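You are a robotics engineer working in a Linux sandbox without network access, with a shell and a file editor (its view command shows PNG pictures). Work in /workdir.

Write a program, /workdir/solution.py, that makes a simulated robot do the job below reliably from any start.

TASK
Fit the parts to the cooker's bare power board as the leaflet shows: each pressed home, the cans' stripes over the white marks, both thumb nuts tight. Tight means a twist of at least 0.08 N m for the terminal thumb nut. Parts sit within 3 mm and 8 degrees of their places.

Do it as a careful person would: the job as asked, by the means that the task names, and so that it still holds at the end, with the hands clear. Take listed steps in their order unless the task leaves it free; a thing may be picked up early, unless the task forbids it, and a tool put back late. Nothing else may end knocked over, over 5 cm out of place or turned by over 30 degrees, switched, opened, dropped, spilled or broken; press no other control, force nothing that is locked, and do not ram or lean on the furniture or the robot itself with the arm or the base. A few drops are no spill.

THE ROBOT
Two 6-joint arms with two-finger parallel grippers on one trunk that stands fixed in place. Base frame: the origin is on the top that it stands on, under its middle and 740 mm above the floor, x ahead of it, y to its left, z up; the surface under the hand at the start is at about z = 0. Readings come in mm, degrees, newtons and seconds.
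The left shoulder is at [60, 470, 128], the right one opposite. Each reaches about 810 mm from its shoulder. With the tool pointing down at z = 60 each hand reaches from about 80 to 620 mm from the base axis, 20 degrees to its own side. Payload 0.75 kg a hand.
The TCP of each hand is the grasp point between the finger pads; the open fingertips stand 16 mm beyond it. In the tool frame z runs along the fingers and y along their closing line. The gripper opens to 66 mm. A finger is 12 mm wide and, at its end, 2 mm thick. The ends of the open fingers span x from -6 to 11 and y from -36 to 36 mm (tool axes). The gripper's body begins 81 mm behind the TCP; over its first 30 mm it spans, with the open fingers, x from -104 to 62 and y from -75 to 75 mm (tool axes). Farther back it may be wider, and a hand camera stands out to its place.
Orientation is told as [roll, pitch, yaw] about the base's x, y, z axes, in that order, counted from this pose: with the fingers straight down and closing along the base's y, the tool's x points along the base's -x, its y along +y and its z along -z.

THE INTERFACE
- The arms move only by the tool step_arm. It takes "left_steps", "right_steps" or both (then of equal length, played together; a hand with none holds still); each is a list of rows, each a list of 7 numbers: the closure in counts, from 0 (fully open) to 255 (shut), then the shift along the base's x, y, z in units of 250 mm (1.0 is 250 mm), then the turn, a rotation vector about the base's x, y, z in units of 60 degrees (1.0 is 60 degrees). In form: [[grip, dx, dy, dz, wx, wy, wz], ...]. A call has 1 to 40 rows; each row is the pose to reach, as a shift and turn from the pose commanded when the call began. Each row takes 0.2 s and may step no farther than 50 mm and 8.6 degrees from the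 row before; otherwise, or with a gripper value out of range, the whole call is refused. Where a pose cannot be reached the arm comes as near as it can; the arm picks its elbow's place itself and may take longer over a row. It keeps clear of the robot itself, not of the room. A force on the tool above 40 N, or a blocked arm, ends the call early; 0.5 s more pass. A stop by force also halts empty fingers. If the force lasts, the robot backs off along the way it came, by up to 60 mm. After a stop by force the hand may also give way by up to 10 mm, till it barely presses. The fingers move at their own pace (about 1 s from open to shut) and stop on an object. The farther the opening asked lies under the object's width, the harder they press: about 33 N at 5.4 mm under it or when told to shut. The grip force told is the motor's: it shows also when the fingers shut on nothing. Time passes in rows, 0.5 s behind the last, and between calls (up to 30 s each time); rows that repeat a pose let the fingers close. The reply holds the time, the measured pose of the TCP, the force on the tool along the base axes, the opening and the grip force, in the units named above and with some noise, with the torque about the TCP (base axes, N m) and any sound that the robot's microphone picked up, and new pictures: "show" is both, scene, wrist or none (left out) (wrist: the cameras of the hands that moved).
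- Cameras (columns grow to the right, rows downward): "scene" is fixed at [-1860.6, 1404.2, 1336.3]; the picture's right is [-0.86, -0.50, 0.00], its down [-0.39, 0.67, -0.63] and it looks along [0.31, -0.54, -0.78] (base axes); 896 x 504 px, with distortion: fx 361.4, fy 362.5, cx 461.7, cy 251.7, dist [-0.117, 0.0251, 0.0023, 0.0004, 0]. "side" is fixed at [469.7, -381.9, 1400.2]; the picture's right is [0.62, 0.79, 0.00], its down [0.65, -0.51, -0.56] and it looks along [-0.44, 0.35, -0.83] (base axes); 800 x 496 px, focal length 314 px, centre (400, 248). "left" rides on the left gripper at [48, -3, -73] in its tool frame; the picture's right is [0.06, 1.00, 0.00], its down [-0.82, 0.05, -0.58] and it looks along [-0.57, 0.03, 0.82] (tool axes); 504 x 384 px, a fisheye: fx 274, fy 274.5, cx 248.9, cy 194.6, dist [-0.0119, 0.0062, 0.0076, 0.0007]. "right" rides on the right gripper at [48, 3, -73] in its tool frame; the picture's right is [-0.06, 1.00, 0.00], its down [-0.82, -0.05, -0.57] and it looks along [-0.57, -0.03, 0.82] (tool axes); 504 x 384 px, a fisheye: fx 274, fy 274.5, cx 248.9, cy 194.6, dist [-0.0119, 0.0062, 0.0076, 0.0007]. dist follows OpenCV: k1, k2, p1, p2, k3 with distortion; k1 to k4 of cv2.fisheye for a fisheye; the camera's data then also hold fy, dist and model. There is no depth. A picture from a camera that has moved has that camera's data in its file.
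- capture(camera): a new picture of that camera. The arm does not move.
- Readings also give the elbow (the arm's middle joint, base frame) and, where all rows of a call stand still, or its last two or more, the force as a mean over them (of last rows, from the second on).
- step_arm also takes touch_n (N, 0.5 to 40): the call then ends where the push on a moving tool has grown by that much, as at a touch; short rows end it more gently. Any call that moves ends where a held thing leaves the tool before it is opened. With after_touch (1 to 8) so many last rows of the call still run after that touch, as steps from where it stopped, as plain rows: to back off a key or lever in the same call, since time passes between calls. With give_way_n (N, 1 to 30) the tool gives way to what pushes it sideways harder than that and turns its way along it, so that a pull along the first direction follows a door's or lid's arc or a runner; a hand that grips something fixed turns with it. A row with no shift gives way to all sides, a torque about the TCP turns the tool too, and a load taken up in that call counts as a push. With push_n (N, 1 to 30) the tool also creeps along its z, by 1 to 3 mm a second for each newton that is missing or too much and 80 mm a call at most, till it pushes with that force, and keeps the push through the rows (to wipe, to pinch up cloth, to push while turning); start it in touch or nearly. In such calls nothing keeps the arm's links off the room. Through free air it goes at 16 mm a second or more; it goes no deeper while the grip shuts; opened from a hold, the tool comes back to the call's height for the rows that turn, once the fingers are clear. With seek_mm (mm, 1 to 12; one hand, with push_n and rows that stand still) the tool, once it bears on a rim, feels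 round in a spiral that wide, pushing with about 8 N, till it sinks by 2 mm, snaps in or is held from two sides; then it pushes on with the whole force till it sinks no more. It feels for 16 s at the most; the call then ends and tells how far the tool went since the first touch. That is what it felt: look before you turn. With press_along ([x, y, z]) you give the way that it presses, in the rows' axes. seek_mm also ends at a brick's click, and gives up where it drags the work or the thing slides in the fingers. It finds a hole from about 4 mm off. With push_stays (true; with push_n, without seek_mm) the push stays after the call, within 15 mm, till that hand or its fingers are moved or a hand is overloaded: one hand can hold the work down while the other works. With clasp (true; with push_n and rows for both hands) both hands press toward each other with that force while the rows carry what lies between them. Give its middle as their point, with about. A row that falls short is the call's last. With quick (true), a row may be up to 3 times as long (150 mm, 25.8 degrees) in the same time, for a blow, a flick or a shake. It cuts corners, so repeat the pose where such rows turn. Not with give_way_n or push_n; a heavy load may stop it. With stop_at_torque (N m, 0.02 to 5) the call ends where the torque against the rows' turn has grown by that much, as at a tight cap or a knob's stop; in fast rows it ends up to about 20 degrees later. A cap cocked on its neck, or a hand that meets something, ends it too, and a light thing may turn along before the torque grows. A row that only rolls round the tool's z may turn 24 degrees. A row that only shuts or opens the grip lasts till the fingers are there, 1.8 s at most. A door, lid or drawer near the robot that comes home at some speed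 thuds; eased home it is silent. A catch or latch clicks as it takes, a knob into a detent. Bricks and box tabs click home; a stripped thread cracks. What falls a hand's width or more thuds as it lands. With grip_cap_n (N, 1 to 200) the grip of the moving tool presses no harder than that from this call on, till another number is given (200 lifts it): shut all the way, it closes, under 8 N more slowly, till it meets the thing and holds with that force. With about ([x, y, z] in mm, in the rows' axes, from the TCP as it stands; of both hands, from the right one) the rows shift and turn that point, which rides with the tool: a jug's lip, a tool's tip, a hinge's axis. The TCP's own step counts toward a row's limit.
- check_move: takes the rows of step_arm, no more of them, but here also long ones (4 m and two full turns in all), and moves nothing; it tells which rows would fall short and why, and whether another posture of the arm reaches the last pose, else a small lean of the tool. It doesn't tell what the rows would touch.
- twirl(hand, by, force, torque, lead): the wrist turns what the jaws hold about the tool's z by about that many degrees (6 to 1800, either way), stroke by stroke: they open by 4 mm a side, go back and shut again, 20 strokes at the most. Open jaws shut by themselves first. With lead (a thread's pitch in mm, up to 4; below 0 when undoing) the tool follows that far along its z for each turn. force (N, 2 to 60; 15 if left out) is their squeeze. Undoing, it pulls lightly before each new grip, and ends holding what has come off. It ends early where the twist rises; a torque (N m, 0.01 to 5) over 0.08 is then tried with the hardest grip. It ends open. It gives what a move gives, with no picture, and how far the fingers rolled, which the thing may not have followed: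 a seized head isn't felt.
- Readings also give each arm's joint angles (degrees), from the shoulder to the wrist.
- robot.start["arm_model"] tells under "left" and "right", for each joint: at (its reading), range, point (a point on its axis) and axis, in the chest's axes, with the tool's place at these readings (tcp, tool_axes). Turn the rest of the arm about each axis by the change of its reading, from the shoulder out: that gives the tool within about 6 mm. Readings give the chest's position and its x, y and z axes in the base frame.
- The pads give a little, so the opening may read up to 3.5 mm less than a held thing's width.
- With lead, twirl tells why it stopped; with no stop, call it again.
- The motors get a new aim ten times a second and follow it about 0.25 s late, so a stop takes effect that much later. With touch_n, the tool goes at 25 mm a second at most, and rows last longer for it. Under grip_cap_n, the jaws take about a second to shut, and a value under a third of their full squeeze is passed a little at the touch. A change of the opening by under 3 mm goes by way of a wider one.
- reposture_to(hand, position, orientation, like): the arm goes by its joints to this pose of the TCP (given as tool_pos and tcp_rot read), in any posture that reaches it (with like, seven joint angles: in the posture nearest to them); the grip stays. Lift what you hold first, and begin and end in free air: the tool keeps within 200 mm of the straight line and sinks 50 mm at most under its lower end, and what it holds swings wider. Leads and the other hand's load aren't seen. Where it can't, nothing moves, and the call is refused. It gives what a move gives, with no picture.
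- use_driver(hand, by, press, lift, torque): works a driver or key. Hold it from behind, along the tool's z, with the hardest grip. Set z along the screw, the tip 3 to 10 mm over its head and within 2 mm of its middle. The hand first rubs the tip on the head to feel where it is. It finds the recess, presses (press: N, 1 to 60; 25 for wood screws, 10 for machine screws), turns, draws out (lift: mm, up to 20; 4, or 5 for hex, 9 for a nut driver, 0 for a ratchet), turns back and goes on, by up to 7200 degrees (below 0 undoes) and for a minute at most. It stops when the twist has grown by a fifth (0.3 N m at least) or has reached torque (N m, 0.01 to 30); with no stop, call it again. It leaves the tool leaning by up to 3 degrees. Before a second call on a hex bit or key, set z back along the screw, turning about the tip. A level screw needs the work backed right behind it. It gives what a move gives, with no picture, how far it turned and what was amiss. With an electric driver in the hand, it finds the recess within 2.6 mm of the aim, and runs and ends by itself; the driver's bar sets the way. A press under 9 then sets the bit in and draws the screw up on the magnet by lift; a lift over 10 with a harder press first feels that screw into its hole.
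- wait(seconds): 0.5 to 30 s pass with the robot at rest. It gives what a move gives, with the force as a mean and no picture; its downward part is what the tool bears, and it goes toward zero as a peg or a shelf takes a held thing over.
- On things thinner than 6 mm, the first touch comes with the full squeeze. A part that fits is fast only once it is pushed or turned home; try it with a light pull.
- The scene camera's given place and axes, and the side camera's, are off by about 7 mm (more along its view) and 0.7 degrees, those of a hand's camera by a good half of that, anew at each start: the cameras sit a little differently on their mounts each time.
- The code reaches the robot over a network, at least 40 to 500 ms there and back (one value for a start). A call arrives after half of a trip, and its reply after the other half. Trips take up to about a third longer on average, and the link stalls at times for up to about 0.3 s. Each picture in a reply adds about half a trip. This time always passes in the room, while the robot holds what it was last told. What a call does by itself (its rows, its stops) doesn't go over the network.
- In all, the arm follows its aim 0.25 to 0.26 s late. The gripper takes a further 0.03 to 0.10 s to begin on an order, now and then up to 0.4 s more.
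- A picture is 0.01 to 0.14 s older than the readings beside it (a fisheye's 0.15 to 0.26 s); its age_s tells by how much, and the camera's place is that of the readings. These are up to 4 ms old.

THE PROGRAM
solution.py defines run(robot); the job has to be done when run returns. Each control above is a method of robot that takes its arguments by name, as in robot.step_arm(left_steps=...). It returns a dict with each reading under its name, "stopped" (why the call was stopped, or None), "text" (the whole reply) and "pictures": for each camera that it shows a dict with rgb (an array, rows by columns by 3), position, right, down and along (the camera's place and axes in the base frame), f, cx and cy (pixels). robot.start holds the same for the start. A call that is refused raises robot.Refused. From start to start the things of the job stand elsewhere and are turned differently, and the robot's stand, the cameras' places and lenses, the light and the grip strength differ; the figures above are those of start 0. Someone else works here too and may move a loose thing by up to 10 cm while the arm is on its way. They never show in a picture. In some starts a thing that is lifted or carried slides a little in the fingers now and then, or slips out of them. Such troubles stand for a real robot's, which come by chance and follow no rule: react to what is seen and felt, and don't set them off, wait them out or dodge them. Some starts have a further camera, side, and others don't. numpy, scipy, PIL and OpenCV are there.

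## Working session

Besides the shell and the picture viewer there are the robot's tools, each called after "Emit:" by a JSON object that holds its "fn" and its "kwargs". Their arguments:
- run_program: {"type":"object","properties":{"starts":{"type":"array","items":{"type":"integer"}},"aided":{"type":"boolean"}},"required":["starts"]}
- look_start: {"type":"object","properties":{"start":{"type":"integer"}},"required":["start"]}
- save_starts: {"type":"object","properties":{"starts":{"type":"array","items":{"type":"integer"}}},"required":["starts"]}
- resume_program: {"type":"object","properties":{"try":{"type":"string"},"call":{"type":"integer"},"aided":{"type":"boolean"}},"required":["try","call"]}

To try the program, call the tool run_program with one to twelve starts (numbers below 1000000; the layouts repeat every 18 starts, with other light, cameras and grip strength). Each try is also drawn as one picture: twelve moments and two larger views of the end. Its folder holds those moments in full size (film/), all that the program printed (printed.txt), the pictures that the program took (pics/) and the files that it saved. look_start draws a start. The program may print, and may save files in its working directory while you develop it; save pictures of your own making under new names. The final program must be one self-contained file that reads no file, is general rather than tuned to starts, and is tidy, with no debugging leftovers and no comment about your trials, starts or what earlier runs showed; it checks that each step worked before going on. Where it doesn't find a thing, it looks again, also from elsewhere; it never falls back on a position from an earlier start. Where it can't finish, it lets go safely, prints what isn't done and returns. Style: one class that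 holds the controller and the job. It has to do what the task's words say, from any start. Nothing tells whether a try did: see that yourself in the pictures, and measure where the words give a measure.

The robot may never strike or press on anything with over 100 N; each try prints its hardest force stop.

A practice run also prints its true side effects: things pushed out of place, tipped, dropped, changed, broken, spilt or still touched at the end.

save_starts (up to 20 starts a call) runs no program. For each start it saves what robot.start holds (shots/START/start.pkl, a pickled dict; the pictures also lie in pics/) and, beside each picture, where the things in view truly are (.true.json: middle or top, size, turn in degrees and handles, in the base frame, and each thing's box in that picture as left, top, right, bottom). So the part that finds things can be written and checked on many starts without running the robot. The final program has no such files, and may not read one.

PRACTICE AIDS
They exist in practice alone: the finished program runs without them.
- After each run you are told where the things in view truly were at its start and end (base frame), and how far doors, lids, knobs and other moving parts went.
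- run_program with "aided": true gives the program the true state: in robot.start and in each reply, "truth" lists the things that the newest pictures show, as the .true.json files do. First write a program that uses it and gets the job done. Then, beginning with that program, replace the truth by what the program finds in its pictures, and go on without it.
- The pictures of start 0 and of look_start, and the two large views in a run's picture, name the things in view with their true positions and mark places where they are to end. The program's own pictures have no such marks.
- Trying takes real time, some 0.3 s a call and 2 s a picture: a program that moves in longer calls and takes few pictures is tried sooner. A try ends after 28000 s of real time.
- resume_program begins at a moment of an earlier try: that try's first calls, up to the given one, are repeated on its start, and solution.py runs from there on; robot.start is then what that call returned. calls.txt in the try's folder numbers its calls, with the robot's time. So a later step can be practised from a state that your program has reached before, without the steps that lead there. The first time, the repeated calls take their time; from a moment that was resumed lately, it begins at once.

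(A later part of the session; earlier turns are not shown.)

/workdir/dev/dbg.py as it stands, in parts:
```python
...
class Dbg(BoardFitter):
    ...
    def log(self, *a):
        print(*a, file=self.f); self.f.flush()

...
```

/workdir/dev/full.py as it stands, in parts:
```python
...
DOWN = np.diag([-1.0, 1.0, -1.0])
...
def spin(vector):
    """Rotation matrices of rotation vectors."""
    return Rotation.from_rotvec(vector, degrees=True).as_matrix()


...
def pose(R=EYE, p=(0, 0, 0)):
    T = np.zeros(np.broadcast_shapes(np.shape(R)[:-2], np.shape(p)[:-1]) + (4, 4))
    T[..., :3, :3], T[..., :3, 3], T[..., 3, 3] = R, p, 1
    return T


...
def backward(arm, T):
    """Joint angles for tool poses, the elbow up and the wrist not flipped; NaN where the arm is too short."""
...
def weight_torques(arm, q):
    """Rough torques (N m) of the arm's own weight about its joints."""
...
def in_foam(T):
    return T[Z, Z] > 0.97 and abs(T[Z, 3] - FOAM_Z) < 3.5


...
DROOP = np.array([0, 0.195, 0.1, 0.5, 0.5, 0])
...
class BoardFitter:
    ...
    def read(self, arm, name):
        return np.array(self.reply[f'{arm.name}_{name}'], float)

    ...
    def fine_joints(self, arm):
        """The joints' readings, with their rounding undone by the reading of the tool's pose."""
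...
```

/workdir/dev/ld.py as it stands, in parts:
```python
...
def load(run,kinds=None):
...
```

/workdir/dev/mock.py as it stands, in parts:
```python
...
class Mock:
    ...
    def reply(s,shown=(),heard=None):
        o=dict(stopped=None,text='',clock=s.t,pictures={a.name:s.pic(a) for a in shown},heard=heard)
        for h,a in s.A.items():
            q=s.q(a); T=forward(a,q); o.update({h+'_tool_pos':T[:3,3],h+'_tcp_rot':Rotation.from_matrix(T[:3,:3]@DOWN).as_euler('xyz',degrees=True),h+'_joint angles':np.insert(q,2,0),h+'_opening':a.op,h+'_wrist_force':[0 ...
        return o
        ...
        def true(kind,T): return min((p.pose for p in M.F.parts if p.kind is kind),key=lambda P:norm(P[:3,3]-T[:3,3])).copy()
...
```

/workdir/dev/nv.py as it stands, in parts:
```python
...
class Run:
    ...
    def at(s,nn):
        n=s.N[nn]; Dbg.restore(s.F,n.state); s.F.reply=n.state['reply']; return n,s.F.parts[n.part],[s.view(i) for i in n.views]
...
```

```bash
cd /workdir/dev; ./L 19:39 454 474 . 'anchor|hover'; ./L 19:38 460 545 . 'anchor|hover|push|misfit' | cut -c1-130
```

```text
n454 #904 ==== blue can t=2392 real=3985
n455 #908 again d[-0.1 -0.3 -0.1] r[0.4 -0.6 0.2] TRUE[0.2 4.7 -0.7] tilt 90 sc=124 sh=0.82
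n456 #908 misfit beside=198.42 above=-23.72 turned=112.59
n457 #908 chain LR 11.7 (w12 t105 p[0 0 3.5]) (w12 t0 p[0 0 16.5]) picktilt 13 
n458 #911 pregrasp d[0.5 0.2 -0.2] r[-0.1 -0.6 -0.1] TRUE[0.7 4.5 -0.4] tilt 90 sh=0.86 opening=26.50 room=[1.4 1.4 1.4 1.4]
n459 #918 take off=[-0.5 0.4 -0.7] opening=11.00 width=12.50
n460 #920 feel d[0 0 -0.2] r[-0.3 -0.3 -2.1] TRUE[0.1 4.8 -0.4] tilt 90 sc=125 sh=0.89
n461 #920 chain LR 10.3 (w12 t105 p[-0.2 -0.4 3.1]) (w12 t0 p[0 0 16.5]) 
n462 #925 examine d[2.4 1 0] r[1.2 0 -20.9] TRUE[2.1 3.2 -0.9] tilt 39 sc=35 lead=0.16 sh=0.77
n463 #925 chain LR 10.9 (w12 t104 p[0.4 -3.2 4.1]) (w12 t15 p[0 0 16.5]) 
n464 #934 examine d[2.5 -1.3 0.2] r[-1.1 1.8 -5.8] TRUE[1.7 3.6 -0.5] tilt 51 sc=25 lead=1.49 sh=0.68
n465 #944 take off=[0.5 0.6 -0.6] opening=11.20 width=12.50
n466 #947 feel d[0 0 0] r[0.1 -1.5 -0.1] TRUE[2.4 3.2 0] tilt 51 sc=19 sh=0.85
n467 #947 chain R 1.2 (w12 t16 p[0.8 0 17]) 
n469 #949 feel d[-0.1 -0.1 0.1] r[0.5 -0.7 1.5] TRUE[3.1 3.6 -1.3] tilt 2 sc=11 sh=0.88
n472 #957 feel d[0 0 0] r[0.1 0 -1] TRUE[3 2.7 -1.2] tilt 2 sc=9 sh=0.89
n474 #958 push force=3 off=[-1 1.8 6.6] F=[-0.8 3 10.4]
n460 #1026 ==== blue can t=2592 real=3991
n461 #1030 again d[0.1 -1.7 -0.3] r[-0.7 0.1 5.9] TRUE[3.3 -1.2 -1.5] tilt 90 sc=119 sh=0.74
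n463 #1030 chain RL 23.8 (w12 t105 p[0 0 3.5]) (w12 t0 p[0 0 16.5]) picktilt 36 
n464 #1032 pregrasp d[0.2 -0.2 -0.1] r[0.4 0 0.1] TRUE[3.5 -1.3 -1.3] tilt 90 sh=0.78 opening=17.50 room=[-2.5 -1.9 -3.3 -4.4]
! #1034 r pick/creep stopped in row 6 (right hand): the force on the tool changed by as much as was asked; the commanded pose now 
n465 #1037 take off=[-0.4 -0.4 -3.5] opening=10.40 width=12.50
! #1038 r pick/slide stopped in row 4 (right hand): the held thing left the tool; the commanded pose is now the measured one
n466 #1040 TROUBLE why=the blue can left the fingers
n467 #1044 inspect at[109.4 -266.9 6] up[-1 -0.2 -0.1] TRUE[2.9 -0.5 -0.2] tilt 90 sc=94 sh=0.79 lead=22.46
n469 #1044 chain RLR 28.9 (w12 t90 p[0 0 16.5]) (w12 t180 p[0 0 3.5]) (w12 t0 p[0 0 16.5]) picktilt 10 
n470 #1046 pregrasp d[0 -0.4 0.2] r[1.3 0.1 0] TRUE[3.2 -0.3 -0.2] tilt 90 sh=0.84 opening=17.50 room=[-0.5 -0.3 -0.7 -1]
n471 #1053 take off=[-0.6 0.5 -0.5] opening=11.50 width=12.50
n472 #1055 feel d[0 0.2 0.1] r[0.4 -0.3 -1.5] TRUE[3.4 -1 -0.1] tilt 90 sc=135 sh=0.89
n473 #1055 chain RLR 22.6 (w12 t90 p[-0.4 -0.1 17]) (w12 t180 p[0 0 3.5]) (w12 t0 p[0 0 16.5]) 
n474 #1060 examine d[-0.9 0.5 2.1] r[-177 10.8 -3.3] TRUE[-3.1 5.3 5.4] tilt 128 sc=14 lead=4.24 sh=0.54
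n475 #1060 chain RL 17 (w12 t93 p[0 -0.1 5.8]) (w12 t0 p[0 0 16.5]) 
n476 #1066 examine d[-0.6 -1.2 0] r[-2.9 -0.5 -5.7] TRUE[-3.7 4.6 5.2] tilt 128 sc=18 lead=9.62 sh=0.50
n477 #1078 take off=[-1.2 -0.4 0.8] opening=11.50 width=12.50
n478 #1081 feel d[0.2 0.4 0.2] r[-0.2 0.6 0.2] TRUE[-2.2 4.5 5.7] tilt 128 sc=45 sh=0.65
n479 #1081 chain L 1.1 (w12 t1 p[0.7 0.1 15.5]) 
n481 #1083 feel d[0 0 0] r[-0.1 0.2 -0.4] TRUE[1.2 0.9 7] tilt 179 sc=33 sh=0.65
n484 #1090 feel d[0 0 0] r[0.1 -0.1 -0.1] TRUE[1 0.4 7.5] tilt 179 sc=32 sh=0.63
n487 #1092 feel d[0.1 -0.1 0] r[0.1 -0.2 -0.6] TRUE[1.1 0.5 7] tilt 179 sc=27 sh=0.59
n498 #1105 inspect at[210.5 -6.9 52] up[0 0 -1] TRUE[1.5 -0.1 0.5] tilt 180 sc=40 sh=0.72 lead=8.21
n500 #1105 chain RL 14.7 (w12 t165 p[0 0 10]) (w12 t15 p[0 0 16.5]) picktilt 15 
n501 #1107 pregrasp d[0 0.2 -0.1] r[-0.2 0 -0.5] TRUE[1.7 -0.2 0.4] tilt 180 sh=0.76 opening=22.50 room=[5.4 5.4 5.3 4.1]
n502 #1118 take off=[-0.5 0.3 -1] opening=11.50 width=12.50
n503 #1120 feel d[0.2 -0.1 0.1] r[-1.5 0.1 -0.8] TRUE[2.2 0.2 -0.4] tilt 180 sc=56 sh=0.56
n504 #1120 chain RL 13 (w12 t166 p[-0.2 0.4 8.8]) (w12 t15 p[0 0 16.5]) 
n505 #1125 examine d[1.7 -1 0.5] r[0.8 0.2 2.5] TRUE[0.6 1.3 0] tilt 107 sc=20 lead=14.09 sh=0.68
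n506 #1132 take off=[0.4 -0.9 0.2] opening=11.50 width=12.50
n507 #1135 feel d[0 0 0] r[0.1 0.7 -0.2] TRUE[0.5 1.2 -0.2] tilt 107 sc=32 sh=0.90
n508 #1135 chain L 0.9 (w12 t16 p[-0.4 0 16.2]) 
n510 #1137 feel d[-0.1 0 -0.1] r[0.1 0.3 1.4] TRUE[1.8 0.6 0] tilt 2 sc=13 sh=0.70
n513 #1143 feel d[0 -0.1 0] r[0.1 0.2 3.5] TRUE[2.2 1.3 0.6] tilt 2 sc=16 sh=0.72
n524 #1156 inspect at[210.7 -8.3 52.7] up[0 0 1] TRUE[1.3 0.4 0.8] tilt 1 sc=51 sh=0.81 lead=6.64
n526 #1156 chain L 0.2 (w12 t0 p[0 0 10]) picktilt 1 
n527 #1159 pregrasp d[0.6 1.1 0] r[-0.2 0.2 0.4] TRUE[0.6 1.4 0.9] tilt 1 sh=0.75 opening=26.50 room=[6 6 6 6]
n528 #1169 take off=[-0.6 0.4 -0.2] opening=11.50 width=12.50
n529 #1171 feel d[0.1 0 0.1] r[-0.1 0.9 0.9] TRUE[1.3 0.3 0] tilt 1 sc=28 sh=0.81
n530 #1171 chain L 0.4 (w12 t1 p[0.5 0 10.2]) 
n532 #1172 feel d[0 0 0] r[-0.1 0.6 0.6] TRUE[1.9 0.4 0.5] tilt 2 sc=28 sh=0.82
n535 #1178 feel d[0 0 0] r[0 0 -0.2] TRUE[1.4 0.3 0.2] tilt 2 sc=32 sh=0.79
n538 #1185 feel d[-0.3 0 -0.2] r[0.1 2 0.6] TRUE[1.4 0.2 0.4] tilt 2 sc=35 sh=0.80
n544 #1193 sits d[0.4 -0.1 -0.2] r[0.4 -1.9 0.1] TRUE[2.3 0.9 0.6] tilt 2 sc=35 sh=0.80 flipped=31.20
n545 #1193 ==== brown can t=2966 real=4584
```

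```bash
cd /workdir/dev; python3 nv.py r19 s220 19:39 460 462 464.01 466 472 19:38 472 474 505 513 524.01 19:42 ; ./L 19:42 447 468 'examine|chain|feel'; ./L 19:44 672 695 'examine|chain|feel';  ./L 19:47 421 441 'examine|chain|feel'
```

```text
n450 #981 chain RL 11 (w16 t90 p[0 0 3.5]) (w16 t0 p[0 0 21.5]) picktilt 6 
n453 #989 feel d[0.1 0.2 -0.1] r[0.3 0 4.1] TRUE[8.8 -1.2 0.1] tilt 90 sc=78 sh=0.75
n454 #989 chain RL 10.2 (w16 t90 p[0 -0.3 3.9]) (w16 t0 p[0 0 21.5]) 
n455 #995 examine d[1.7 -0.3 -1] r[1.1 -1.1 -10.6] TRUE[6.2 -1.6 0.4] tilt 48 sc=35 lead=2.26 sh=0.65
n457 #1010 feel d[-0.7 0.1 0.3] r[-0.7 1.3 -0.6] TRUE[7.6 -1.9 0.9] tilt 48 sc=38 sh=0.80
n458 #1010 chain L 0.3 (w16 t1 p[0.4 -0.2 21.3]) 
n460 #1013 feel d[0 0 0] r[-0.2 0.3 0] TRUE[6.3 -2.6 0.5] tilt 1 sc=39 sh=0.80
n463 #1018 feel d[0 0.1 0] r[0.1 -0.4 -0.1] TRUE[6.3 -2.4 0.5] tilt 0 sc=28 sh=0.76
n466 #1024 feel d[0 0 0] r[0.2 0 -2.1] TRUE[6.6 -2.2 0.1] tilt 1 sc=29 sh=0.77
n675 #1701 chain LR 16.2 (w16 t105 p[0 0 12.5]) (w16 t15 p[0 0 21.5]) picktilt 19 
n678 #1718 feel d[0 0.5 -0.5] r[-1.2 0.3 -3.6] TRUE[2 -5.5 2.5] tilt 90 sc=69 sh=0.75
n679 #1718 chain LR 14.6 (w16 t106 p[-0.4 -1.4 12.7]) (w16 t15 p[0 0 21.5]) 
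n680 #1723 examine d[-0.6 -0.1 0] r[1.6 -0.8 -14.2] TRUE[-0.9 -4 1.6] tilt 53 sc=44 lead=0.70 sh=0.74
n681 #1723 chain LR 13.8 (w16 t104 p[-0.2 -1.9 13.1]) (w16 t15 p[0 0 21.5]) 
n682 #1729 examine d[-1.3 0 0.7] r[-0.3 0 3.8] TRUE[-1.3 -4.4 1.5] tilt 53 sc=46 lead=5.55 sh=0.74
n684 #1741 feel d[-0.6 0.4 0.6] r[-0.1 0.1 -0.2] TRUE[-0.9 -4.9 2.6] tilt 52 sc=76 sh=0.82
n685 #1741 chain R 1.3 (w16 t15 p[0.8 -0.5 21.9]) 
n687 #1743 feel d[0.1 0 0] r[-0.2 -0.7 -3.2] TRUE[1.7 -3.2 2.2] tilt 1 sc=57 sh=0.87
n690 #1749 feel d[0 0 0] r[0 -0.2 -1.4] TRUE[2.6 -4.1 2.5] tilt 1 sc=34 sh=0.87
n693 #1755 feel d[0 0 0] r[0 0.1 -3] TRUE[2.6 -3.5 2.4] tilt 1 sc=28 sh=0.88
n424 #977 chain LR 14.2 (w12 t105 p[0 0 3.5]) (w12 t0 p[0 0 16.5]) picktilt 16 
n427 #991 feel d[-0.4 0.4 1.1] r[-1.3 -0.7 1.5] TRUE[-3.6 0.7 1] tilt 90 sc=73 sh=0.88
n428 #991 chain LR 10.3 (w12 t106 p[-0.2 -1 2.5]) (w12 t0 p[0 0 16.5]) 
n429 #997 examine d[-0.5 -1.5 3.1] r[2.2 -1.4 12.2] TRUE[-2.2 2.4 -0.8] tilt 40 sc=25 lead=1.07 sh=0.75
n430 #997 chain LR 10.3 (w12 t103 p[0 -0.4 0.3]) (w12 t0 p[0 0 16.5]) 
n431 #1003 examine d[-0.2 0.2 2.5] r[0.4 0.4 2.6] TRUE[-2 4.1 -2.1] tilt 40 sc=14 lead=4.48 sh=0.61
n433 #1021 feel d[0.3 -0.3 -0.1] r[-0.3 1.9 1.1] TRUE[-1 3.9 -1.9] tilt 41 sc=35 sh=0.80
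n434 #1021 chain R 0.5 (w12 t2 p[-0.8 0.3 16.5]) 
n436 #1023 feel d[-0.1 0 0] r[0 0.3 1.4] TRUE[-0.8 1.8 -2.1] tilt 0 sc=17 sh=0.78
n439 #1028 feel d[0.2 0.2 -0.1] r[-0.1 -1.5 0.7] TRUE[-1.8 2.4 -1.9] tilt 2 sc=12 sh=0.75
```

View /tmp/o.png

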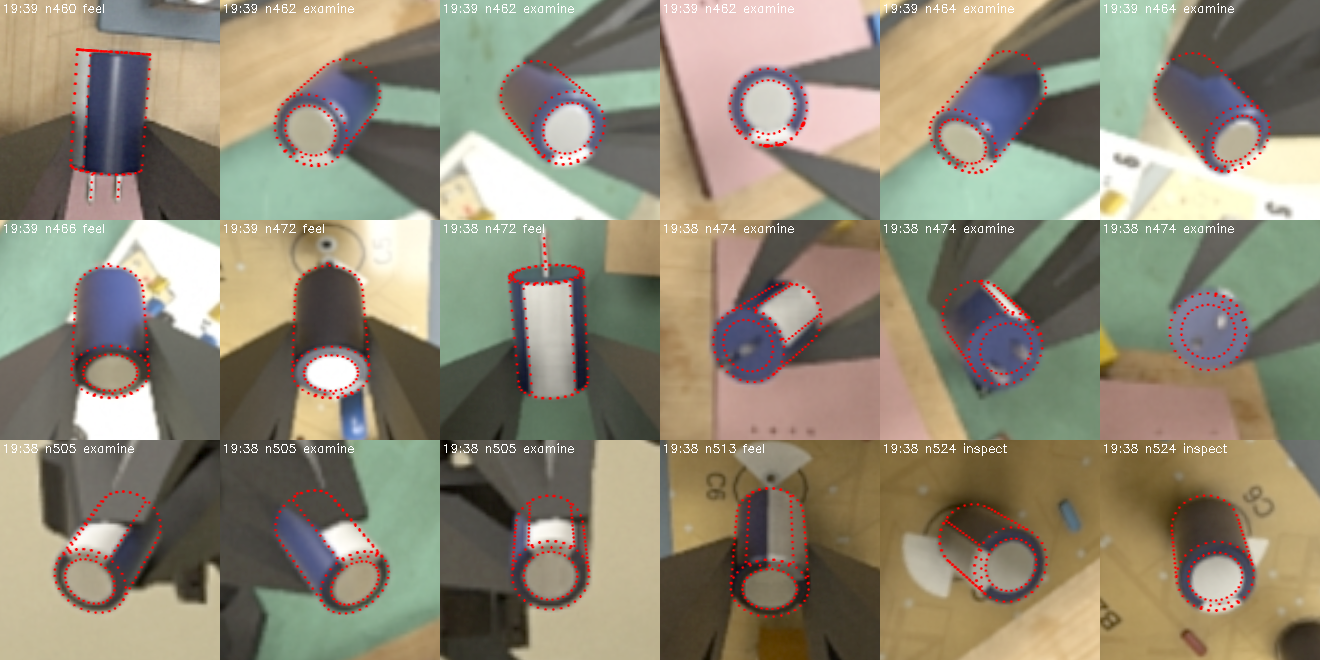

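```bash
cd /workdir/dev; cat > tm.py <<'E'
from nv import *
import re,collections
for name in sys.argv[1:]:
    R=Run(name); who=re.findall(r'^  #\d+ \d+s \w (\S*)',open(R.dir+'/log.txt').read(),flags=re.M); t=0; ex=[]; rows=collections.Counter(); cpu=collections.Counter()
    for (c,k,o),w in zip(R.C[1:],who):
        n=len(k.get('left_steps') or k.get('right_steps') or []); ex.append(o['clock']-t-0.2*n); t=o['clock']
    base=np.percentile(ex,20); prev=''
    for (c,k,o),w,e in zip(R.C[1:],who,ex):
        n=len(k.get('left_steps') or k.get('right_steps') or []); key='/'.join(w.split('/')[-2:]); rows[key]+=0.2*n+base; cpu['/'.join(prev.split('/')[-4:-1])+' > '+key]+=e-base; prev=w
    print(name,'total',int(t),'base %.2f'%base,'rows+base',int(sum(rows.values())),'extra',int(sum(cpu.values())))
    if name==sys.argv[1]:
        print([(a,int(b)) for a,b in rows.most_common(14)]); [print(' ',a,int(b)) for a,b in cpu.most_common(14)]
E
python3 tm.py 19:38 19:39 19:42 19:47
```

```text
19:38 total 3622 base 0.60 rows+base 3259 extra 363
[('close_views/travel', 621), ('advance/tighten', 421), ('creep/settle', 398), ('look_from/travel', 310), ('go/travel', 266), ('park/travel', 222), ('press/push', 174), ('pick/creep', 96), ('withdraw/slide', 95), ('tighten/settle', 86), ('hover/creep', 72), ('<genexpr>/travel', 72), ('pick/slide', 69), ('hand_over/creep', 48)]
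  look_at/close_views > close_views/travel 51
  look_at/close_views > pick/set_opening 40
  survey_views/look_from > park/travel 32
  advance/tighten > advance/tighten 30
  examine/look_from > hand_over/set_opening 26
  look_at/close_views > park/travel 22
  advance/tighten > tighten/set_opening 15
  calibrate/look_from > look_from/travel 13
  insert/go > hover/creep 9
  advance/insert > withdraw/set_opening 8
  examine/look_from > park/travel 7
  pick > <genexpr>/travel 7
  insert/hover/view > press/push 7
  hand_over/view > park/travel 6
19:39 total 3539 base 0.80 rows+base 3176 extra 362
19:42 total 3423 base 0.60 rows+base 2966 extra 456
19:47 total 4140 base 0.70 rows+base 3631 extra 509
```

```bash
cd /workdir/dev; cat > fr.py <<'E'
from nv import *
import re
for name in sys.argv[1:]:
    R=Run(name); R.at(max(R.N)); F=R.F; who=re.findall(r'^  #\d+ \d+s \w (\S*)',open(R.dir+'/log.txt').read(),flags=re.M); cmd={}; D={'left':[],'right':[]}; prev=None
    for (c,k,o),w in zip(R.C[1:],who):
        if c=='reposture_to': cmd[k['hand']]=pose(Rotation.from_euler('xyz',k['orientation'],degrees=True).as_matrix()@DOWN,k['position'])
        if c=='step_arm':
            h='left' if 'left_steps' in k else 'right'; a=F.arms[h=='right']; rows=np.array(k[h+'_steps']); T=pose(spin(rows[:,4:]*60)@cmd[h][:3,:3],cmd[h][:3,3]+rows[:,1:4]*250); cmd[h]=T[-1]
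            if w.endswith('creep') and not o['stopped']:
                F.reply=prev; q0=F.fine_joints(a); F.reply=o; q=F.fine_joints(a); aim=backward(a,T[-1]); tq=weight_torques(a,q); want=aim+DROOP*tq
                D[h].append((want-q0,want-q,tq))
        prev=o
    for h in D:
        d=np.array(D[h]); out=[]
        for j in range(6):
            m=abs(d[:,0,j])>.4; A=np.c_[np.sign(d[m,0,j]),np.ones(m.sum())]; x=np.linalg.lstsq(A,d[m,1,j],rcond=None)[0]; out.append('%5.2f %5.2f ±%.2f'%(*x,np.std(d[m,1,j]-A@x)))
        print(name,h[0],' | '.join(out))
E
python3 fr.py 19:38 19:39 19:40 19:42 19:44 19:47
```

```text
19:38 l  0.04 -0.02 ±0.11 |  0.19  0.14 ±0.25 |  0.11 -0.05 ±0.15 |  0.08  0.05 ±0.23 |  0.03 -0.01 ±0.15 |  0.05 -0.06 ±0.20
19:38 r  0.06  0.03 ±0.07 |  0.02  0.23 ±0.26 | -0.00  0.02 ±0.17 | -0.03  0.02 ±0.21 | -0.03 -0.01 ±0.17 | -0.08  0.06 ±0.21
19:39 l  0.07  0.10 ±0.11 | -0.03  0.22 ±0.23 |  0.14 -0.15 ±0.15 | -0.06 -0.07 ±0.29 |  0.01  0.06 ±0.16 | -0.08  0.19 ±0.34
19:39 r  0.07 -0.00 ±0.05 |  0.09  0.20 ±0.21 |  0.12  0.02 ±0.17 | -0.02 -0.03 ±0.08 | -0.09 -0.08 ±0.16 |  0.00 -0.02 ±0.15
19:40 l  0.05 -0.11 ±0.10 |  0.04  0.08 ±0.22 |  0.09  0.01 ±0.17 | -0.09  0.04 ±0.15 |  0.00 -0.02 ±0.17 | -0.05 -0.08 ±0.19
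19:40 r  0.05  0.01 ±0.10 |  0.23  0.13 ±0.27 | -0.04  0.03 ±0.18 | -0.03 -0.06 ±0.10 |  0.01  0.03 ±0.16 | -0.06  0.07 ±0.18
19:42 l -0.01 -0.01 ±0.09 |  0.10 -0.02 ±0.24 |  0.05  0.15 ±0.19 | -0.03  0.06 ±0.11 | -0.02 -0.06 ±0.20 |  0.08  0.12 ±0.24
19:42 r -0.01 -0.05 ±0.14 |  0.11  0.07 ±0.25 | -0.02  0.09 ±0.20 |  0.02  0.01 ±0.15 | -0.20 -0.16 ±0.19 |  0.02  0.04 ±0.17
19:44 l  0.04  0.00 ±0.09 |  0.17  0.03 ±0.26 |  0.02  0.08 ±0.17 | -0.05 -0.01 ±0.09 | -0.03 -0.03 ±0.16 |  0.04 -0.05 ±0.13
19:44 r  0.07 -0.02 ±0.09 |  0.08  0.21 ±0.27 |  0.10 -0.11 ±0.31 |  0.00  0.02 ±0.13 |  0.03  0.02 ±0.19 |  0.02  0.02 ±0.20
19:47 l -0.03  0.06 ±0.12 |  0.13  0.07 ±0.35 |  0.10  0.02 ±0.30 |  0.16 -0.09 ±0.31 | -0.07 -0.06 ±0.29 |  0.14 -0.09 ±0.41
19:47 r  0.06  0.06 ±0.12 |  0.16  0.02 ±0.28 |  0.08  0.03 ±0.24 |  0.03  0.00 ±0.09 |  0.04 -0.04 ±0.21 |  0.03 -0.01 ±0.27
```

```bash
cd /workdir/runs; for d in 01[2-9]_*; do echo $d $(grep -h '====' $d/log.txt | sed -E 's/.*t=([0-9]+) real=([0-9]+)/\1:\2/' | sed -n '1p;$p' | tr '\n' ' '); done | awk '{printf "%s %s %s; ", $1,$2,$3}'; echo; cd ../dev; ./L 19:44 617 640 . 'anchor|misfit' | cut -c1-140; ./L 19:47 548 562 . 'anchor|misfit' | cut -c1-140; sed -n '/^n621 /,/^n623 /p' ../runs/019_start44/log.txt | grep '^  #' | cut -c1-150
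```

```text
012_start23  ; 012_start24  ; 012_start25  ; 012_start26  ; 012_start27  ; 012_start28  ; 012_start29  ; 012_start30  ; 013_start31  ; 013_start32  ; 013_start33  ; 013_start34  ; 013_start35  ; 013_start36  ; 013_start37  ; 014_start21  ; 015_start28  ; 015_start33  ; 016_start28 138:207 1691:2451; 016_start33 148:207 1819:2322; 017_start33  ; 018_start33  ; 019_start38 380:560 3480:5324; 019_start39 430:583 3420:5564; 019_start40 477:687 5548:8139; 019_start42 395:563 3233:4998; 019_start43 422:590 4014:5753; 019_start44 381:560 5616:8031; 019_start45 460:633 4276:6419; 019_start47 398:573 4000:6069; 
n617 #1573 ==== blue can t=4448 real=6180
n618 #1576 inspect at[178.1 241.7 30.4] up[0 0 1] TRUE[5.1 -3.7 1.1] tilt 0 sc=55 sh=0.64 lead=7.10
n620 #1576 chain L 0.2 (w12 t0 p[0 0 10]) picktilt 2 
n621 #1578 pregrasp d[-0.5 -0.3 -0.3] r[0.1 -0.3 0.4] TRUE[5.6 -4 1.4] tilt 0 sh=0.73 opening=26.50 room=[6 6 6 6]
n622 #1584 take off=[0.5 -0.3 0.5] opening=11.40 width=12.50
! #1586 l pick/slide stopped in row 2 (left hand): the held thing left the tool; the commanded pose is now the measured one
n623 #1587 TROUBLE why=the blue can left the fingers
n624 #1591 inspect at[177.5 242.1 29.5] up[0 0 1] TRUE[5.5 -4 2] tilt 0 sc=61 sh=0.67 lead=6.62
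n626 #1591 chain L 1.4 (w12 t0 p[0 0 16.5]) picktilt 1 
n627 #1593 pregrasp d[0.3 0 0] r[-0.1 0.1 0.6] TRUE[5.4 -3.7 1.9] tilt 0 sh=0.75 opening=26.50 room=[6 6 6 6]
n628 #1598 take off=[0 -0.3 0.7] opening=11.40 width=12.50
! #1599 l pick/slide stopped in row 5 (left hand): the held thing left the tool; the commanded pose is now the measured one
n629 #1600 TROUBLE why=the blue can left the fingers
n630 #1604 inspect at[177.7 242.2 30.8] up[0 0 1] TRUE[4.5 -4.2 0.7] tilt 0 sc=57 sh=0.65 lead=6.93
n632 #1604 chain L 6 (w12 t0 p[0 0 10]) picktilt 3 
n633 #1606 pregrasp d[-0.9 -0.8 -0.4] r[0.2 -0.2 0.6] TRUE[5.6 -4.7 1] tilt 0 sh=0.66 opening=26.50 room=[6 6 6 6]
n634 #1611 take off=[-0.4 0.5 0.7] opening=11.40 width=12.50
! #1613 l pick/slide stopped in row 2 (left hand): the held thing left the tool; the commanded pose is now the measured one
n635 #1614 TROUBLE why=the blue can left the fingers
n636 #1618 inspect at[177.7 242.3 30.3] up[0 0 1] TRUE[5.4 -4.2 1.2] tilt 0 sc=52 sh=0.62 lead=6.16
n638 #1618 chain L 7.2 (w12 t0 p[0 0 16.5]) picktilt 2 
n639 #1620 pregrasp d[0.5 0 -0.1] r[0.1 0 -0.2] TRUE[5.2 -3.8 1.3] tilt 0 sh=0.74 opening=26.50 room=[6 6 6 6]
n640 #1624 take off=[0 -0.3 0] opening=11.40 width=12.50
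n548 #1206 ==== blue can t=2957 real=4710
n549 #1210 inspect at[226.3 294.2 -64.8] up[-0.1 0.1 1] TRUE[-17 -311.7 117.3] tilt 2 sc=-27 sh=0.09 lead=0.14
n550 #1213 candidates blue can found=[]
n551 #1230 candidates blue can found=[(89, 232, -282)]
n552 #1233 inspect at[231.3 -283.3 29.4] up[0 0 1] TRUE[0.7 2.3 2.1] tilt 0 sc=72 sh=0.82 lead=2.64
n553 #1236 inspect at[231.3 -283.1 29.5] up[0 0 1] TRUE[0.7 2.1 2] tilt 0 sc=70 sh=0.82 lead=10.88
n555 #1236 chain R 0.4 (w12 t0 p[0 0 10]) picktilt 0 
n556 #1238 pregrasp d[-0.1 0.2 0.1] r[0.1 0.2 0.2] TRUE[0.9 2.2 2] tilt 0 sh=0.85 opening=26.50 room=[6 6 6 6]
n557 #1245 take off=[0.1 -0.3 -0.6] opening=11.20 width=12.50
! #1247 r pick/slide stopped in row 1 (right hand): the held thing left the tool; the commanded pose is now the measured one
n558 #1249 TROUBLE why=the blue can left the fingers
n559 #1253 inspect at[229.9 -283.9 29.5] up[0 0 1] TRUE[0.1 1.8 2] tilt 1 sc=66 sh=0.76 lead=0.51
n560 #1256 inspect at[229.6 -284 29.9] up[0 0 1] TRUE[0.4 1.9 1.6] tilt 1 sc=61 sh=0.75 lead=12.11
n562 #1256 chain R 1.3 (w12 t0 p[0 0 16.5]) picktilt 2 
  #1579 4467s l pick/creep [177.8, 227.6, 62.6] [-5.9, -2.0, -59.5] F [0.3, -1.3, -2.2] op 26.1 0.0  
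  #1580 4469s l pick/creep [178.1, 226.4, 46.9] [-5.8, -2.3, -59.3] F [3.9, -4.5, 0.4] op 26.1 0.1 touch_n=25 
  #1581 4470s l pick/creep/settle [177.7, 226.8, 46.8] [-5.9, -2.1, -59.3] F [1.5, -1.4, -0.8] op 26.1 0.0  
  #1582 4472s l pick/creep/settle [177.3, 226.5, 46.8] [-5.9, -2.1, -59.2] F [-0.1, 0.0, -2.7] op 26.1 0.1  
  #1583 4473s l pick/creep/settle [176.8, 227.7, 45.9] [-5.8, -2.0, -59.2] F [-0.8, 0.8, -1.7] op 26.1 0.0  
  #1584 4474s l pick/take/set_opening [177.1, 228.2, 46.1] [-5.6, -1.9, -59.3] F [-0.2, -1.1, 0.0] op 11.4 32.2  
  #1585 4476s l pick/slide [176.2, 229.5, 57.5] [-5.7, -1.4, -59.9] F [0.3, -0.7, -13.5] op 11.1 33.2  
  #1586 4477s l pick/slide [178.8, 226.2, 69.3] [-5.6, -2.9, -59.9] F [1.3, -0.2, 7.0] op 0.0 25.3  stopped in row 2 (left hand): the held thing left 
  #1587 4478s l slide/relax/resync [179.0, 226.2, 68.9] [-5.6, -3.0, -59.9] F [1.7, -0.7, -3.5] op 0.0 25.5  
```

```bash
cd /workdir/dev; cat > fo.py <<'E'
from nv import *
import re
for d in sorted(glob.glob('../runs/01[69]_*')):
    name=d[8:11]+':'+d.split('start')[1]; R=Run(name); out=[]; seen={}
    for nn,n in R.N.items():
        if n.what=='take' and R.N.get(nn-1) and R.N[nn-1].what=='pregrasp' and in_foam(R.N[nn-1].T):
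            p=R.F.parts[n.part]; c,k,o=R.C[n.n+1]; h='left' if 'left_steps' in k else 'right'; o0=R.C[n.n][2]; o2=R.C[n.n+2][2]; seen[n.part]=seen.get(n.part,0)+1
            if p.kind.name!='nut' and seen[n.part]<4: out.append('%s %.0f/%.0f%s'%(p.kind.name[:9].replace(' ',''),o[h+'_wrist_force'][2],o[h+'_tool_pos'][2]-o0[h+'_tool_pos'][2],'!'*(o2[h+'_opening']<1.5)))
    print(name,'grip',o0[h+'_grip_force'],', '.join(out))
E
python3 fo.py; python3 nv.py raw r30 s260 19:44 618 621 624.0 19:47 552 553.01
```

```text
016:28 grip 31.7 rectifier -8/17, transisto -8/17, heatsink -18/4!, heatsink -23/3!, heatsink -20/3!, varistor -10/16, fuse -8/17
016:33 grip 33.3 rectifier -7/17, clip -8/16, varistor -8/18, fuse -6/18
019:38 grip 24.0 rectifier -7/17, transisto -8/17, clip -7/14, clip -7/13, varistor -8/16, fuse -7/17
019:39 grip 32.9 rectifier -8/17, transisto -9/17, clip -9/16, clip -8/16, varistor -11/16, fuse -8/16, transform -8/16
019:40 grip 29.1 rectifier -7/15, transisto -9/15, clip -7/16, clip -9/16, varistor -9/16, fuse -8/16
019:42 grip 33.0 rectifier -8/15, transisto -9/16, clip -8/16, varistor -9/16, fuse -8/15
019:43 grip 32.9 rectifier -7/16, transisto -7/18, clip -7/16, clip -8/14, varistor -7/16, fuse -7/15, buzzer -9/16, blackbox -7/16
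019:44 grip 32.2 rectifier -7/16, transisto -9/18, clip -7/14, clip -8/12, varistor -10/16, fuse -9/16, bluecan -14/11!, bluecan 4/16!, bluecan -21/11!
019:45 grip 26.8 rectifier -8/16, transisto -10/16, clip -7/15, clip -8/16, varistor -8/15, fuse -8/15, transform -10/15, buzzer -8/15
019:47 grip 22.8 rectifier -9/15, transisto -10/17, clip -8/16, clip -8/16, varistor -8/17, fuse -8/15, bluecan -22/10!, bluecan 1/16!, bluecan -19/10!
```

View /tmp/o.png

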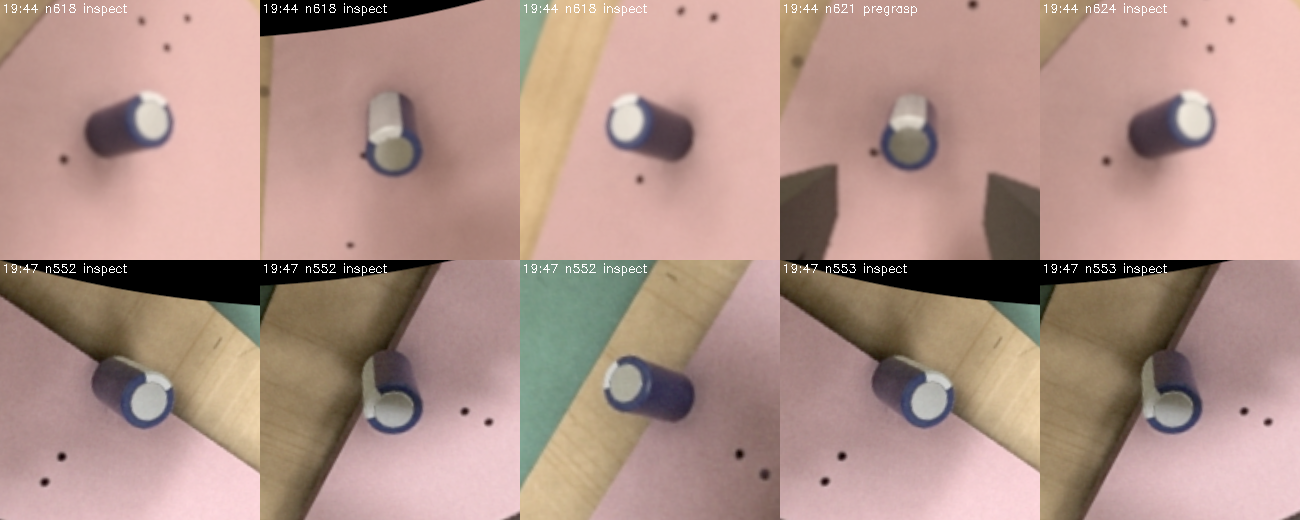

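```bash
cd /workdir/dev; ls ../shots | tr '\n' ' '; cat > fm.py <<'E'
import json,glob,sys,numpy as np
for s in sorted(int(d.split('/')[-1]) for d in glob.glob('../shots/*')):
    if len(sys.argv)>1 and str(s) not in sys.argv[1:]: continue
    T={}
    for f in glob.glob(f'../shots/{s}/pics/*.true.json'):
        for t in json.load(open(f))['things']:
            if 'centre' in t: T[t['name'],tuple(t['centre'])]=t
    b=[t for t in T.values() if 'power board' in t['name']]
    if not b: print(s,set(t['name'] for t in T.values())); continue
    b=b[0]; a=np.radians(b['yaw']); R=np.array([[np.cos(a),-np.sin(a)],[np.sin(a),np.cos(a)]]); out=[]
    for t in T.values():
        if t.get('tilt',99)<12 and any(w in t['name'] for w in('capac','sink','choke','buzz','transf')):
            out.append('%s %s z%s y%d t%d'%(t['name'].replace(' capacitor',''),np.round((np.array(t['centre'])-b['centre'])[:2]@R).astype(int),t['foot_top_z'][0],t['yaw']-b['yaw'],t['tilt']))
    print(s,'; '.join(out))
E
python3 fm.py
```

```text
0 1 10 11 12 13 14 15 16 17 18 19 2 3 4 5 6 7 8 9 0 {'finned heat sink', 'power transistor', 'ring choke', 'blue box capacitor', 'brown can capacitor', 'round buzzer', 'spring clip', 'yellow box capacitor', 'terminal thumb nut', 'blue can capacitor', 'black box capacitor', 'bridge rectifier', 'disc varistor'}
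1 {'finned heat sink', 'power transistor', 'ring choke', 'ceramic fuse', 'blue box capacitor', 'round buzzer', 'spring clip', 'yellow box capacitor', 'terminal thumb nut', 'blue can capacitor', 'black box capacitor', 'bridge rectifier', 'disc varistor'}
2 {'finned heat sink', 'power transistor', 'ring choke', 'blue box capacitor', 'brown can capacitor', 'round buzzer', 'spring clip', 'yellow box capacitor', 'blue can capacitor', 'terminal thumb nut', 'small transformer', 'black box capacitor', 'bridge rectifier', 'disc varistor'}
3 small transformer [-126 -186] z12.0 y184 t0
4 {'finned heat sink', 'power transistor', 'ring choke', 'blue box capacitor', 'brown can capacitor', 'round buzzer', 'spring clip', 'yellow box capacitor', 'blue can capacitor', 'terminal thumb nut', 'small transformer', 'black box capacitor', 'bridge rectifier', 'disc varistor'}
5 {'finned heat sink', 'power transistor', 'ring choke', 'blue box capacitor', 'brown can capacitor', 'round buzzer', 'spring clip', 'yellow box capacitor', 'blue can capacitor', 'terminal thumb nut', 'small transformer', 'black box capacitor', 'bridge rectifier', 'disc varistor'}
6 {'finned heat sink', 'power transistor', 'ring choke', 'blue box capacitor', 'brown can capacitor', 'round buzzer', 'spring clip', 'yellow box capacitor', 'blue can capacitor', 'terminal thumb nut', 'small transformer', 'black box capacitor', 'bridge rectifier', 'disc varistor'}
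7 {'finned heat sink', 'power transistor', 'ring choke', 'blue box capacitor', 'brown can capacitor', 'round buzzer', 'spring clip', 'yellow box capacitor', 'blue can capacitor', 'terminal thumb nut', 'small transformer', 'black box capacitor', 'bridge rectifier', 'disc varistor'}
8 {'finned heat sink', 'power transistor', 'ring choke', 'blue box capacitor', 'brown can capacitor', 'round buzzer', 'spring clip', 'yellow box capacitor', 'blue can capacitor', 'terminal thumb nut', 'small transformer', 'black box capacitor', 'bridge rectifier', 'disc varistor'}
9 {'finned heat sink', 'power transistor', 'ring choke', 'blue box capacitor', 'brown can capacitor', 'round buzzer', 'spring clip', 'yellow box capacitor', 'blue can capacitor', 'terminal thumb nut', 'small transformer', 'black box capacitor', 'bridge rectifier', 'disc varistor'}
10 {'finned heat sink', 'power transistor', 'ring choke', 'blue box capacitor', 'brown can capacitor', 'round buzzer', 'spring clip', 'yellow box capacitor', 'blue can capacitor', 'terminal thumb nut', 'small transformer', 'black box capacitor', 'bridge rectifier', 'disc varistor'}
11 {'finned heat sink', 'power transistor', 'ring choke', 'blue box capacitor', 'brown can capacitor', 'round buzzer', 'spring clip', 'yellow box capacitor', 'blue can capacitor', 'terminal thumb nut', 'small transformer', 'black box capacitor', 'bridge rectifier', 'disc varistor'}
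12 {'finned heat sink', 'power transistor', 'ring choke', 'ceramic fuse', 'blue box capacitor', 'brown can capacitor', 'spring clip', 'yellow box capacitor', 'terminal thumb nut', 'blue can capacitor', 'black box capacitor', 'bridge rectifier'}
13 {'finned heat sink', 'power transistor', 'ring choke', 'blue box capacitor', 'brown can capacitor', 'round buzzer', 'spring clip', 'yellow box capacitor', 'blue can capacitor', 'terminal thumb nut', 'small transformer', 'black box capacitor', 'bridge rectifier', 'disc varistor'}
14 small transformer [-296 -328] z0.0 y17 t0
15 {'finned heat sink', 'power transistor', 'ring choke', 'ceramic fuse', 'blue box capacitor', 'round buzzer', 'spring clip', 'yellow box capacitor', 'terminal thumb nut', 'blue can capacitor', 'black box capacitor', 'bridge rectifier', 'disc varistor'}
16 {'finned heat sink', 'power transistor', 'ring choke', 'blue box capacitor', 'brown can capacitor', 'round buzzer', 'spring clip', 'yellow box capacitor', 'blue can capacitor', 'terminal thumb nut', 'small transformer', 'black box capacitor', 'bridge rectifier', 'disc varistor'}
17 {'finned heat sink', 'power transistor', 'ring choke', 'blue box capacitor', 'brown can capacitor', 'round buzzer', 'spring clip', 'yellow box capacitor', 'blue can capacitor', 'terminal thumb nut', 'small transformer', 'black box capacitor', 'bridge rectifier', 'disc varistor'}
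18 {'finned heat sink', 'power transistor', 'ring choke', 'blue box capacitor', 'brown can capacitor', 'spring clip', 'yellow box capacitor', 'blue can capacitor', 'terminal thumb nut', 'small transformer', 'black box capacitor', 'bridge rectifier', 'disc varistor'}
19 
```

```bash
cd /workdir/dev; cat > fm.py <<'E'
import json,glob,sys,numpy as np
for s in sorted(int(d.split('/')[-1]) for d in glob.glob('../shots/*')):
    if len(sys.argv)>1 and str(s) not in sys.argv[1:]: continue
    T={}
    for f in glob.glob(f'../shots/{s}/pics/*.true.json'):
        for t in json.load(open(f))['things']:
            if 'centre' in t: T[t['name'],tuple(t['centre'])]=t
    b=[t for t in T.values() if 'rectifier' in t['name']]
    if not b: print(s,'?'); continue
    b=b[0]; a=np.radians(b['yaw']); R=np.array([[np.cos(a),-np.sin(a)],[np.sin(a),np.cos(a)]]); out=[]
    for t in T.values():
        if t.get('tilt',99)<12 and any(w in t['name'] for w in('capac','sink','choke','buzz','transf')):
            out.append('%s %s z%d y%d t%d'%(t['name'].replace(' capacitor',''),np.round((np.array(t['centre'])-b['centre'])[:2]@R+(175,25)).astype(int),t['foot_top_z'][0],t['yaw']-b['yaw'],t['tilt']))
    print(s,'; '.join(out))
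E
python3 fm.py
```

```text
0 
1 
2 small transformer [-236 -186] z0 y-41 t0
3 small transformer [-143  128] z12 y181 t0
4 
5 small transformer [-340  -88] z0 y252 t0; round buzzer [ 70 123] z12 y219 t0
6 
7 black box [258 -26] z14 y14 t0; small transformer [-273  148] z0 y-19 t0; round buzzer [-118 -108] z12 y131 t0
8 finned heat sink [-187 -142] z5 y178 t0; blue can [-203  -80] z14 y30 t0
9 small transformer [-261 -130] z12 y76 t0; round buzzer [-287  -31] z12 y261 t0
10 finned heat sink [-204  118] z14 y70 t1; small transformer [-58 149] z0 y-72 t0
11 small transformer [-311   26] z0 y101 t0; blue can [267 -31] z14 y190 t0
12 
13 small transformer [-318   12] z0 y38 t0; round buzzer [-277   66] z12 y249 t0
14 small transformer [-322  -10] z0 y17 t0
15 round buzzer [-292   79] z12 y98 t0
16 small transformer [-325 -129] z0 y110 t0
17 
18 small transformer [-100 -159] z0 y-5 t0
19 
```

```bash
cd /workdir/dev; X='anchor|hover|misfit'; T='s/TRUE\[([^]]*)\]/T[\1]/; s/ #[0-9]+//'; ./L 19:38 78 121 . "$X" | sed -E "$T" | cut -c1-125;  ./L 19:42 87 140 'chain|push|pressed|inspect|!|take' | sed -E "$T" | cut -c1-125; python3 pe.py 'sink|choke|varis' 19:38 19:39 19:40 19:42 19:43 19:44 19:45 19:47
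```

```text
n78 ==== heat sink t=550 real=792
n79 again d[-0.1 0.4 0.8] r[-1.1 -0.1 0.3] T[1.2 1.9 2] tilt 137 sc=292 sh=0.59
n81 chain RL 21.6 (w30 t165 p[24 0 5]) (w20 t0 p[-4 5.2 22]) picktilt 46 
n82 pregrasp d[0.8 -1.3 0.8] r[-0.1 -0.6 -0.4] T[-0.5 2.2 1.7] tilt 137 sh=0.64 opening=40.00 room=[0.2 0.2 0.2 -1.1]
n83 take off=[0.1 0.2 -0.7] opening=21.50 width=30.00
n84 TROUBLE why=the fingers missed the heat sink
n85 inspect at[431 128.8 13.3] up[0 -1 0] T[1.2 1.6 1.7] tilt 90 sc=332 sh=0.53 lead=25.57
n86 inspect at[430.9 128.9 13.3] up[0 -1 0] T[1.3 1.6 1.7] tilt 90 sc=281 sh=0.49 lead=23.14
n88 chain LR 17.1 (w24 t90 p[-16 0 12]) (w30 t15 p[-5.5 0 20.5]) picktilt 30 
n89 pregrasp d[-0.1 0.4 -0.3] r[0 0.3 -0.5] T[1.6 1.6 2] tilt 90 sh=0.67 opening=34.00 room=[4.8 5.2 4.6 3.9]
n90 take off=[0.2 0.7 -0.1] opening=22.90 width=24.00
n91 feel d[0.3 -0.1 0.2] r[-0.3 -0.6 -0.9] T[1.2 1 1.5] tilt 90 sc=268 sh=0.58
n92 chain LR 15 (w24 t90 p[-16.1 -0.4 11.9]) (w30 t15 p[-5.5 0 20.5]) 
n93 examine d[1.8 -2.2 -0.1] r[1.8 1 0.8] T[2.3 -0.1 1] tilt 37 sc=319 lead=47.37 sh=0.61
n94 take off=[-0.5 0 0.5] opening=29.20 width=30.00
n95 feel d[0.6 -0.1 0.2] r[-0.2 0.8 0.4] T[1.9 -0.3 1.8] tilt 37 sc=456 sh=0.80
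n96 chain R 4.4 (w30 t14 p[-5.9 0.1 19.7]) 
n98 feel d[0.8 0.1 0.2] r[-0.2 -0.8 -0.2] T[1.9 1.9 1.4] tilt 1 sc=335 sh=0.72
n101 feel d[-0.4 0 -0.1] r[-0.2 0 0] T[1.7 1.4 1.5] tilt 1 sc=339 sh=0.74
n103 push force=3 off=[0.2 -0.6 0.3] F=[-0.3 -3.4 4.3]
n104 push force=8 off=[0.2 -0.3 -0.1] F=[0.9 1.9 8.5]
n105 push force=13 off=[0.1 -0.4 -1] F=[-2.6 -5.2 9.2]
n106 push force=17 off=[0.1 -0.4 -1.1] F=[1.7 -0.6 12.9]
n107 push force=21 off=[0.1 -0.4 -1.2] F=[5.3 7.5 18.9]
n108 push force=25 off=[0 -0.4 -1.4] F=[-0.5 -1.3 16.9]
n112 inspect at[307.5 4.4 55.1] up[0 0 1] T[2.6 0.6 0.4] tilt 0 sc=401 sh=0.78 lead=137.89
n114 push force=3 off=[0 -0.1 1.4] F=[2.5 -6.5 5.3]
n115 push force=8 off=[-0.1 0.3 -0.3] F=[-0.7 1.9 3.7]
n116 push force=13 off=[0.3 0.4 -1.3] sounds=snap F=[-1.8 3.5 9.7]
n117 pressed home height=-1.31 fast=True
n120 sits d[0.1 0.1 -0.3] r[-0.8 0.6 -0.4] T[2.1 1 0.7] tilt 0 sc=386 sh=0.84 flipped=53.97
n121 ==== clip t=762 real=1069
n90 chain RL 15.2 (w24 t90 p[8 0 12]) (w30 t15 p[-5.5 0 20.5]) picktilt 36 
n92 take off=[0.2 -1 -0.3] opening=23.00 width=24.00
n94 chain RL 13 (w24 t91 p[8.2 -0.9 11.7]) (w30 t15 p[-5.5 0 20.5]) 
n96 take off=[-0.5 -0.1 -0.1] opening=28.90 width=30.00
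n98 chain L 3.3 (w30 t15 p[-5.7 0.6 20.2]) 
n105 push force=3 off=[0.1 0.7 2.1] F=[4 -5.4 6.8]
n106 push force=8 off=[0 0.6 1.5] sounds=snap F=[2.2 -3.3 10.9]
! l advance/insert/press heard: pop
n110 inspect at[302.8 -43.6 53.3] up[0 0 1] T[7.2 -1.4 1.2] tilt 0 sc=394 sh=0.79 lead=166.04
n112 push force=3 off=[0.4 1.3 1.4] F=[0.4 1.7 4.1]
n113 push force=8 off=[0.1 0.8 -0.3] sounds=snap F=[5.2 8.2 14.2]
n114 pressed home height=-0.26 fast=True
n121 chain R 0.6 (w12 t0 p[0 0 13]) picktilt 4 
n123 take off=[0 0.1 -1.4] opening=10.90 width=12.00
n125 chain R 0.5 (w12 t2 p[0 0.7 14.3]) 
n135 push force=3 off=[0.6 0.3 0.3] F=[1.5 3.2 4.9]
! r insert/press/push heard: snap, pop
n136 push force=8 off=[0.4 -0.2 -1.2] sounds=snap, pop F=[-3.1 -5.9 4.6]
38 n103 heat sink r e[-1  2  2] yaw 0 tilt 1 x1 z-1 
38 n359 varistor l e[-1  1  0] yaw 0 tilt 1 x1 z-0 snap
38 n677 choke l e[ 0 -1  3] yaw 1 tilt 5 x-0 z-2 
39 n86 heat sink l e[-4  4  0] yaw 1 tilt 0 x-1 z-0 snap
39 n226 varistor l e[-2  3  0] yaw -0 tilt 3 x1 z-1 snap
39 n697 choke l e[-5  1  2] yaw 1 tilt 3 x-0 z-2 snap
40 n178 heat sink l e[-3 -1 -1] yaw 0 tilt 1 x-0 z1 snap
40 n392 varistor l e[-1  0  0] yaw 0 tilt 3 x1 z1 snap
40 n970 choke l e[-2 -2  2] yaw 0 tilt 1 x1 z6 
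40 n982 choke l e[-1 -2  1] yaw -2 tilt 2 x1 z6 
40 n996 choke l e[-2 -1  0] yaw 0 tilt 2 x2 z8 
40 n1005 choke l e[-1 -2  0] yaw 0 tilt 2 x0 z0 snap
42 n105 heat sink l e[1 8 0] yaw 1 tilt 2 x-1 z2 snap
42 n289 varistor l e[3 7 0] yaw 1 tilt 3 x1 z0 snap
43 n129 heat sink l e[ 3 -1 -2] yaw -1 tilt 2 x-0 z2 
43 n373 varistor l e[4 1 0] yaw -1 tilt 1 x0 z-1 snap
43 n638 choke l e[4 1 4] yaw -1 tilt 1 x0 z-4 snap
44 n97 heat sink l e[5 2 1] yaw -1 tilt 1 x-0 z1 snap
44 n447 varistor l e[4 2 1] yaw -1 tilt 0 x2 z-0 
44 n967 choke l e[5 4 2] yaw -1 tilt 0 x1 z6 
44 n976 choke l e[5 4 1] yaw -1 tilt 0 x-0 z0 snap
45 n109 heat sink l e[1 5 0] yaw -1 tilt 2 x-0 z6 
45 n124 heat sink l e[ 1  6 -1] yaw -0 tilt 0 x-0 z8 
45 n136 heat sink l e[1 6 0] yaw -0 tilt 0 x1 z7 
45 n151 heat sink l e[0 6 0] yaw -0 tilt 1 x1 z1 snap
45 n344 varistor l e[1 6 0] yaw -0 tilt 1 x0 z-1 snap
45 n831 choke l e[1 6 0] yaw -0 tilt 0 x0 z1 snap
47 n93 heat sink l e[-2 -1  0] yaw 0 tilt 1 x1 z8 
47 n102 heat sink l e[-2 -1  2] yaw 0 tilt 0 x-1 z0 snap
47 n339 varistor l e[-1 -1  2] yaw 0 tilt 1 x1 z-0 snap
47 n740 choke l e[-1 -4  4] yaw 2 tilt 4 x-1 z-3 snap
```

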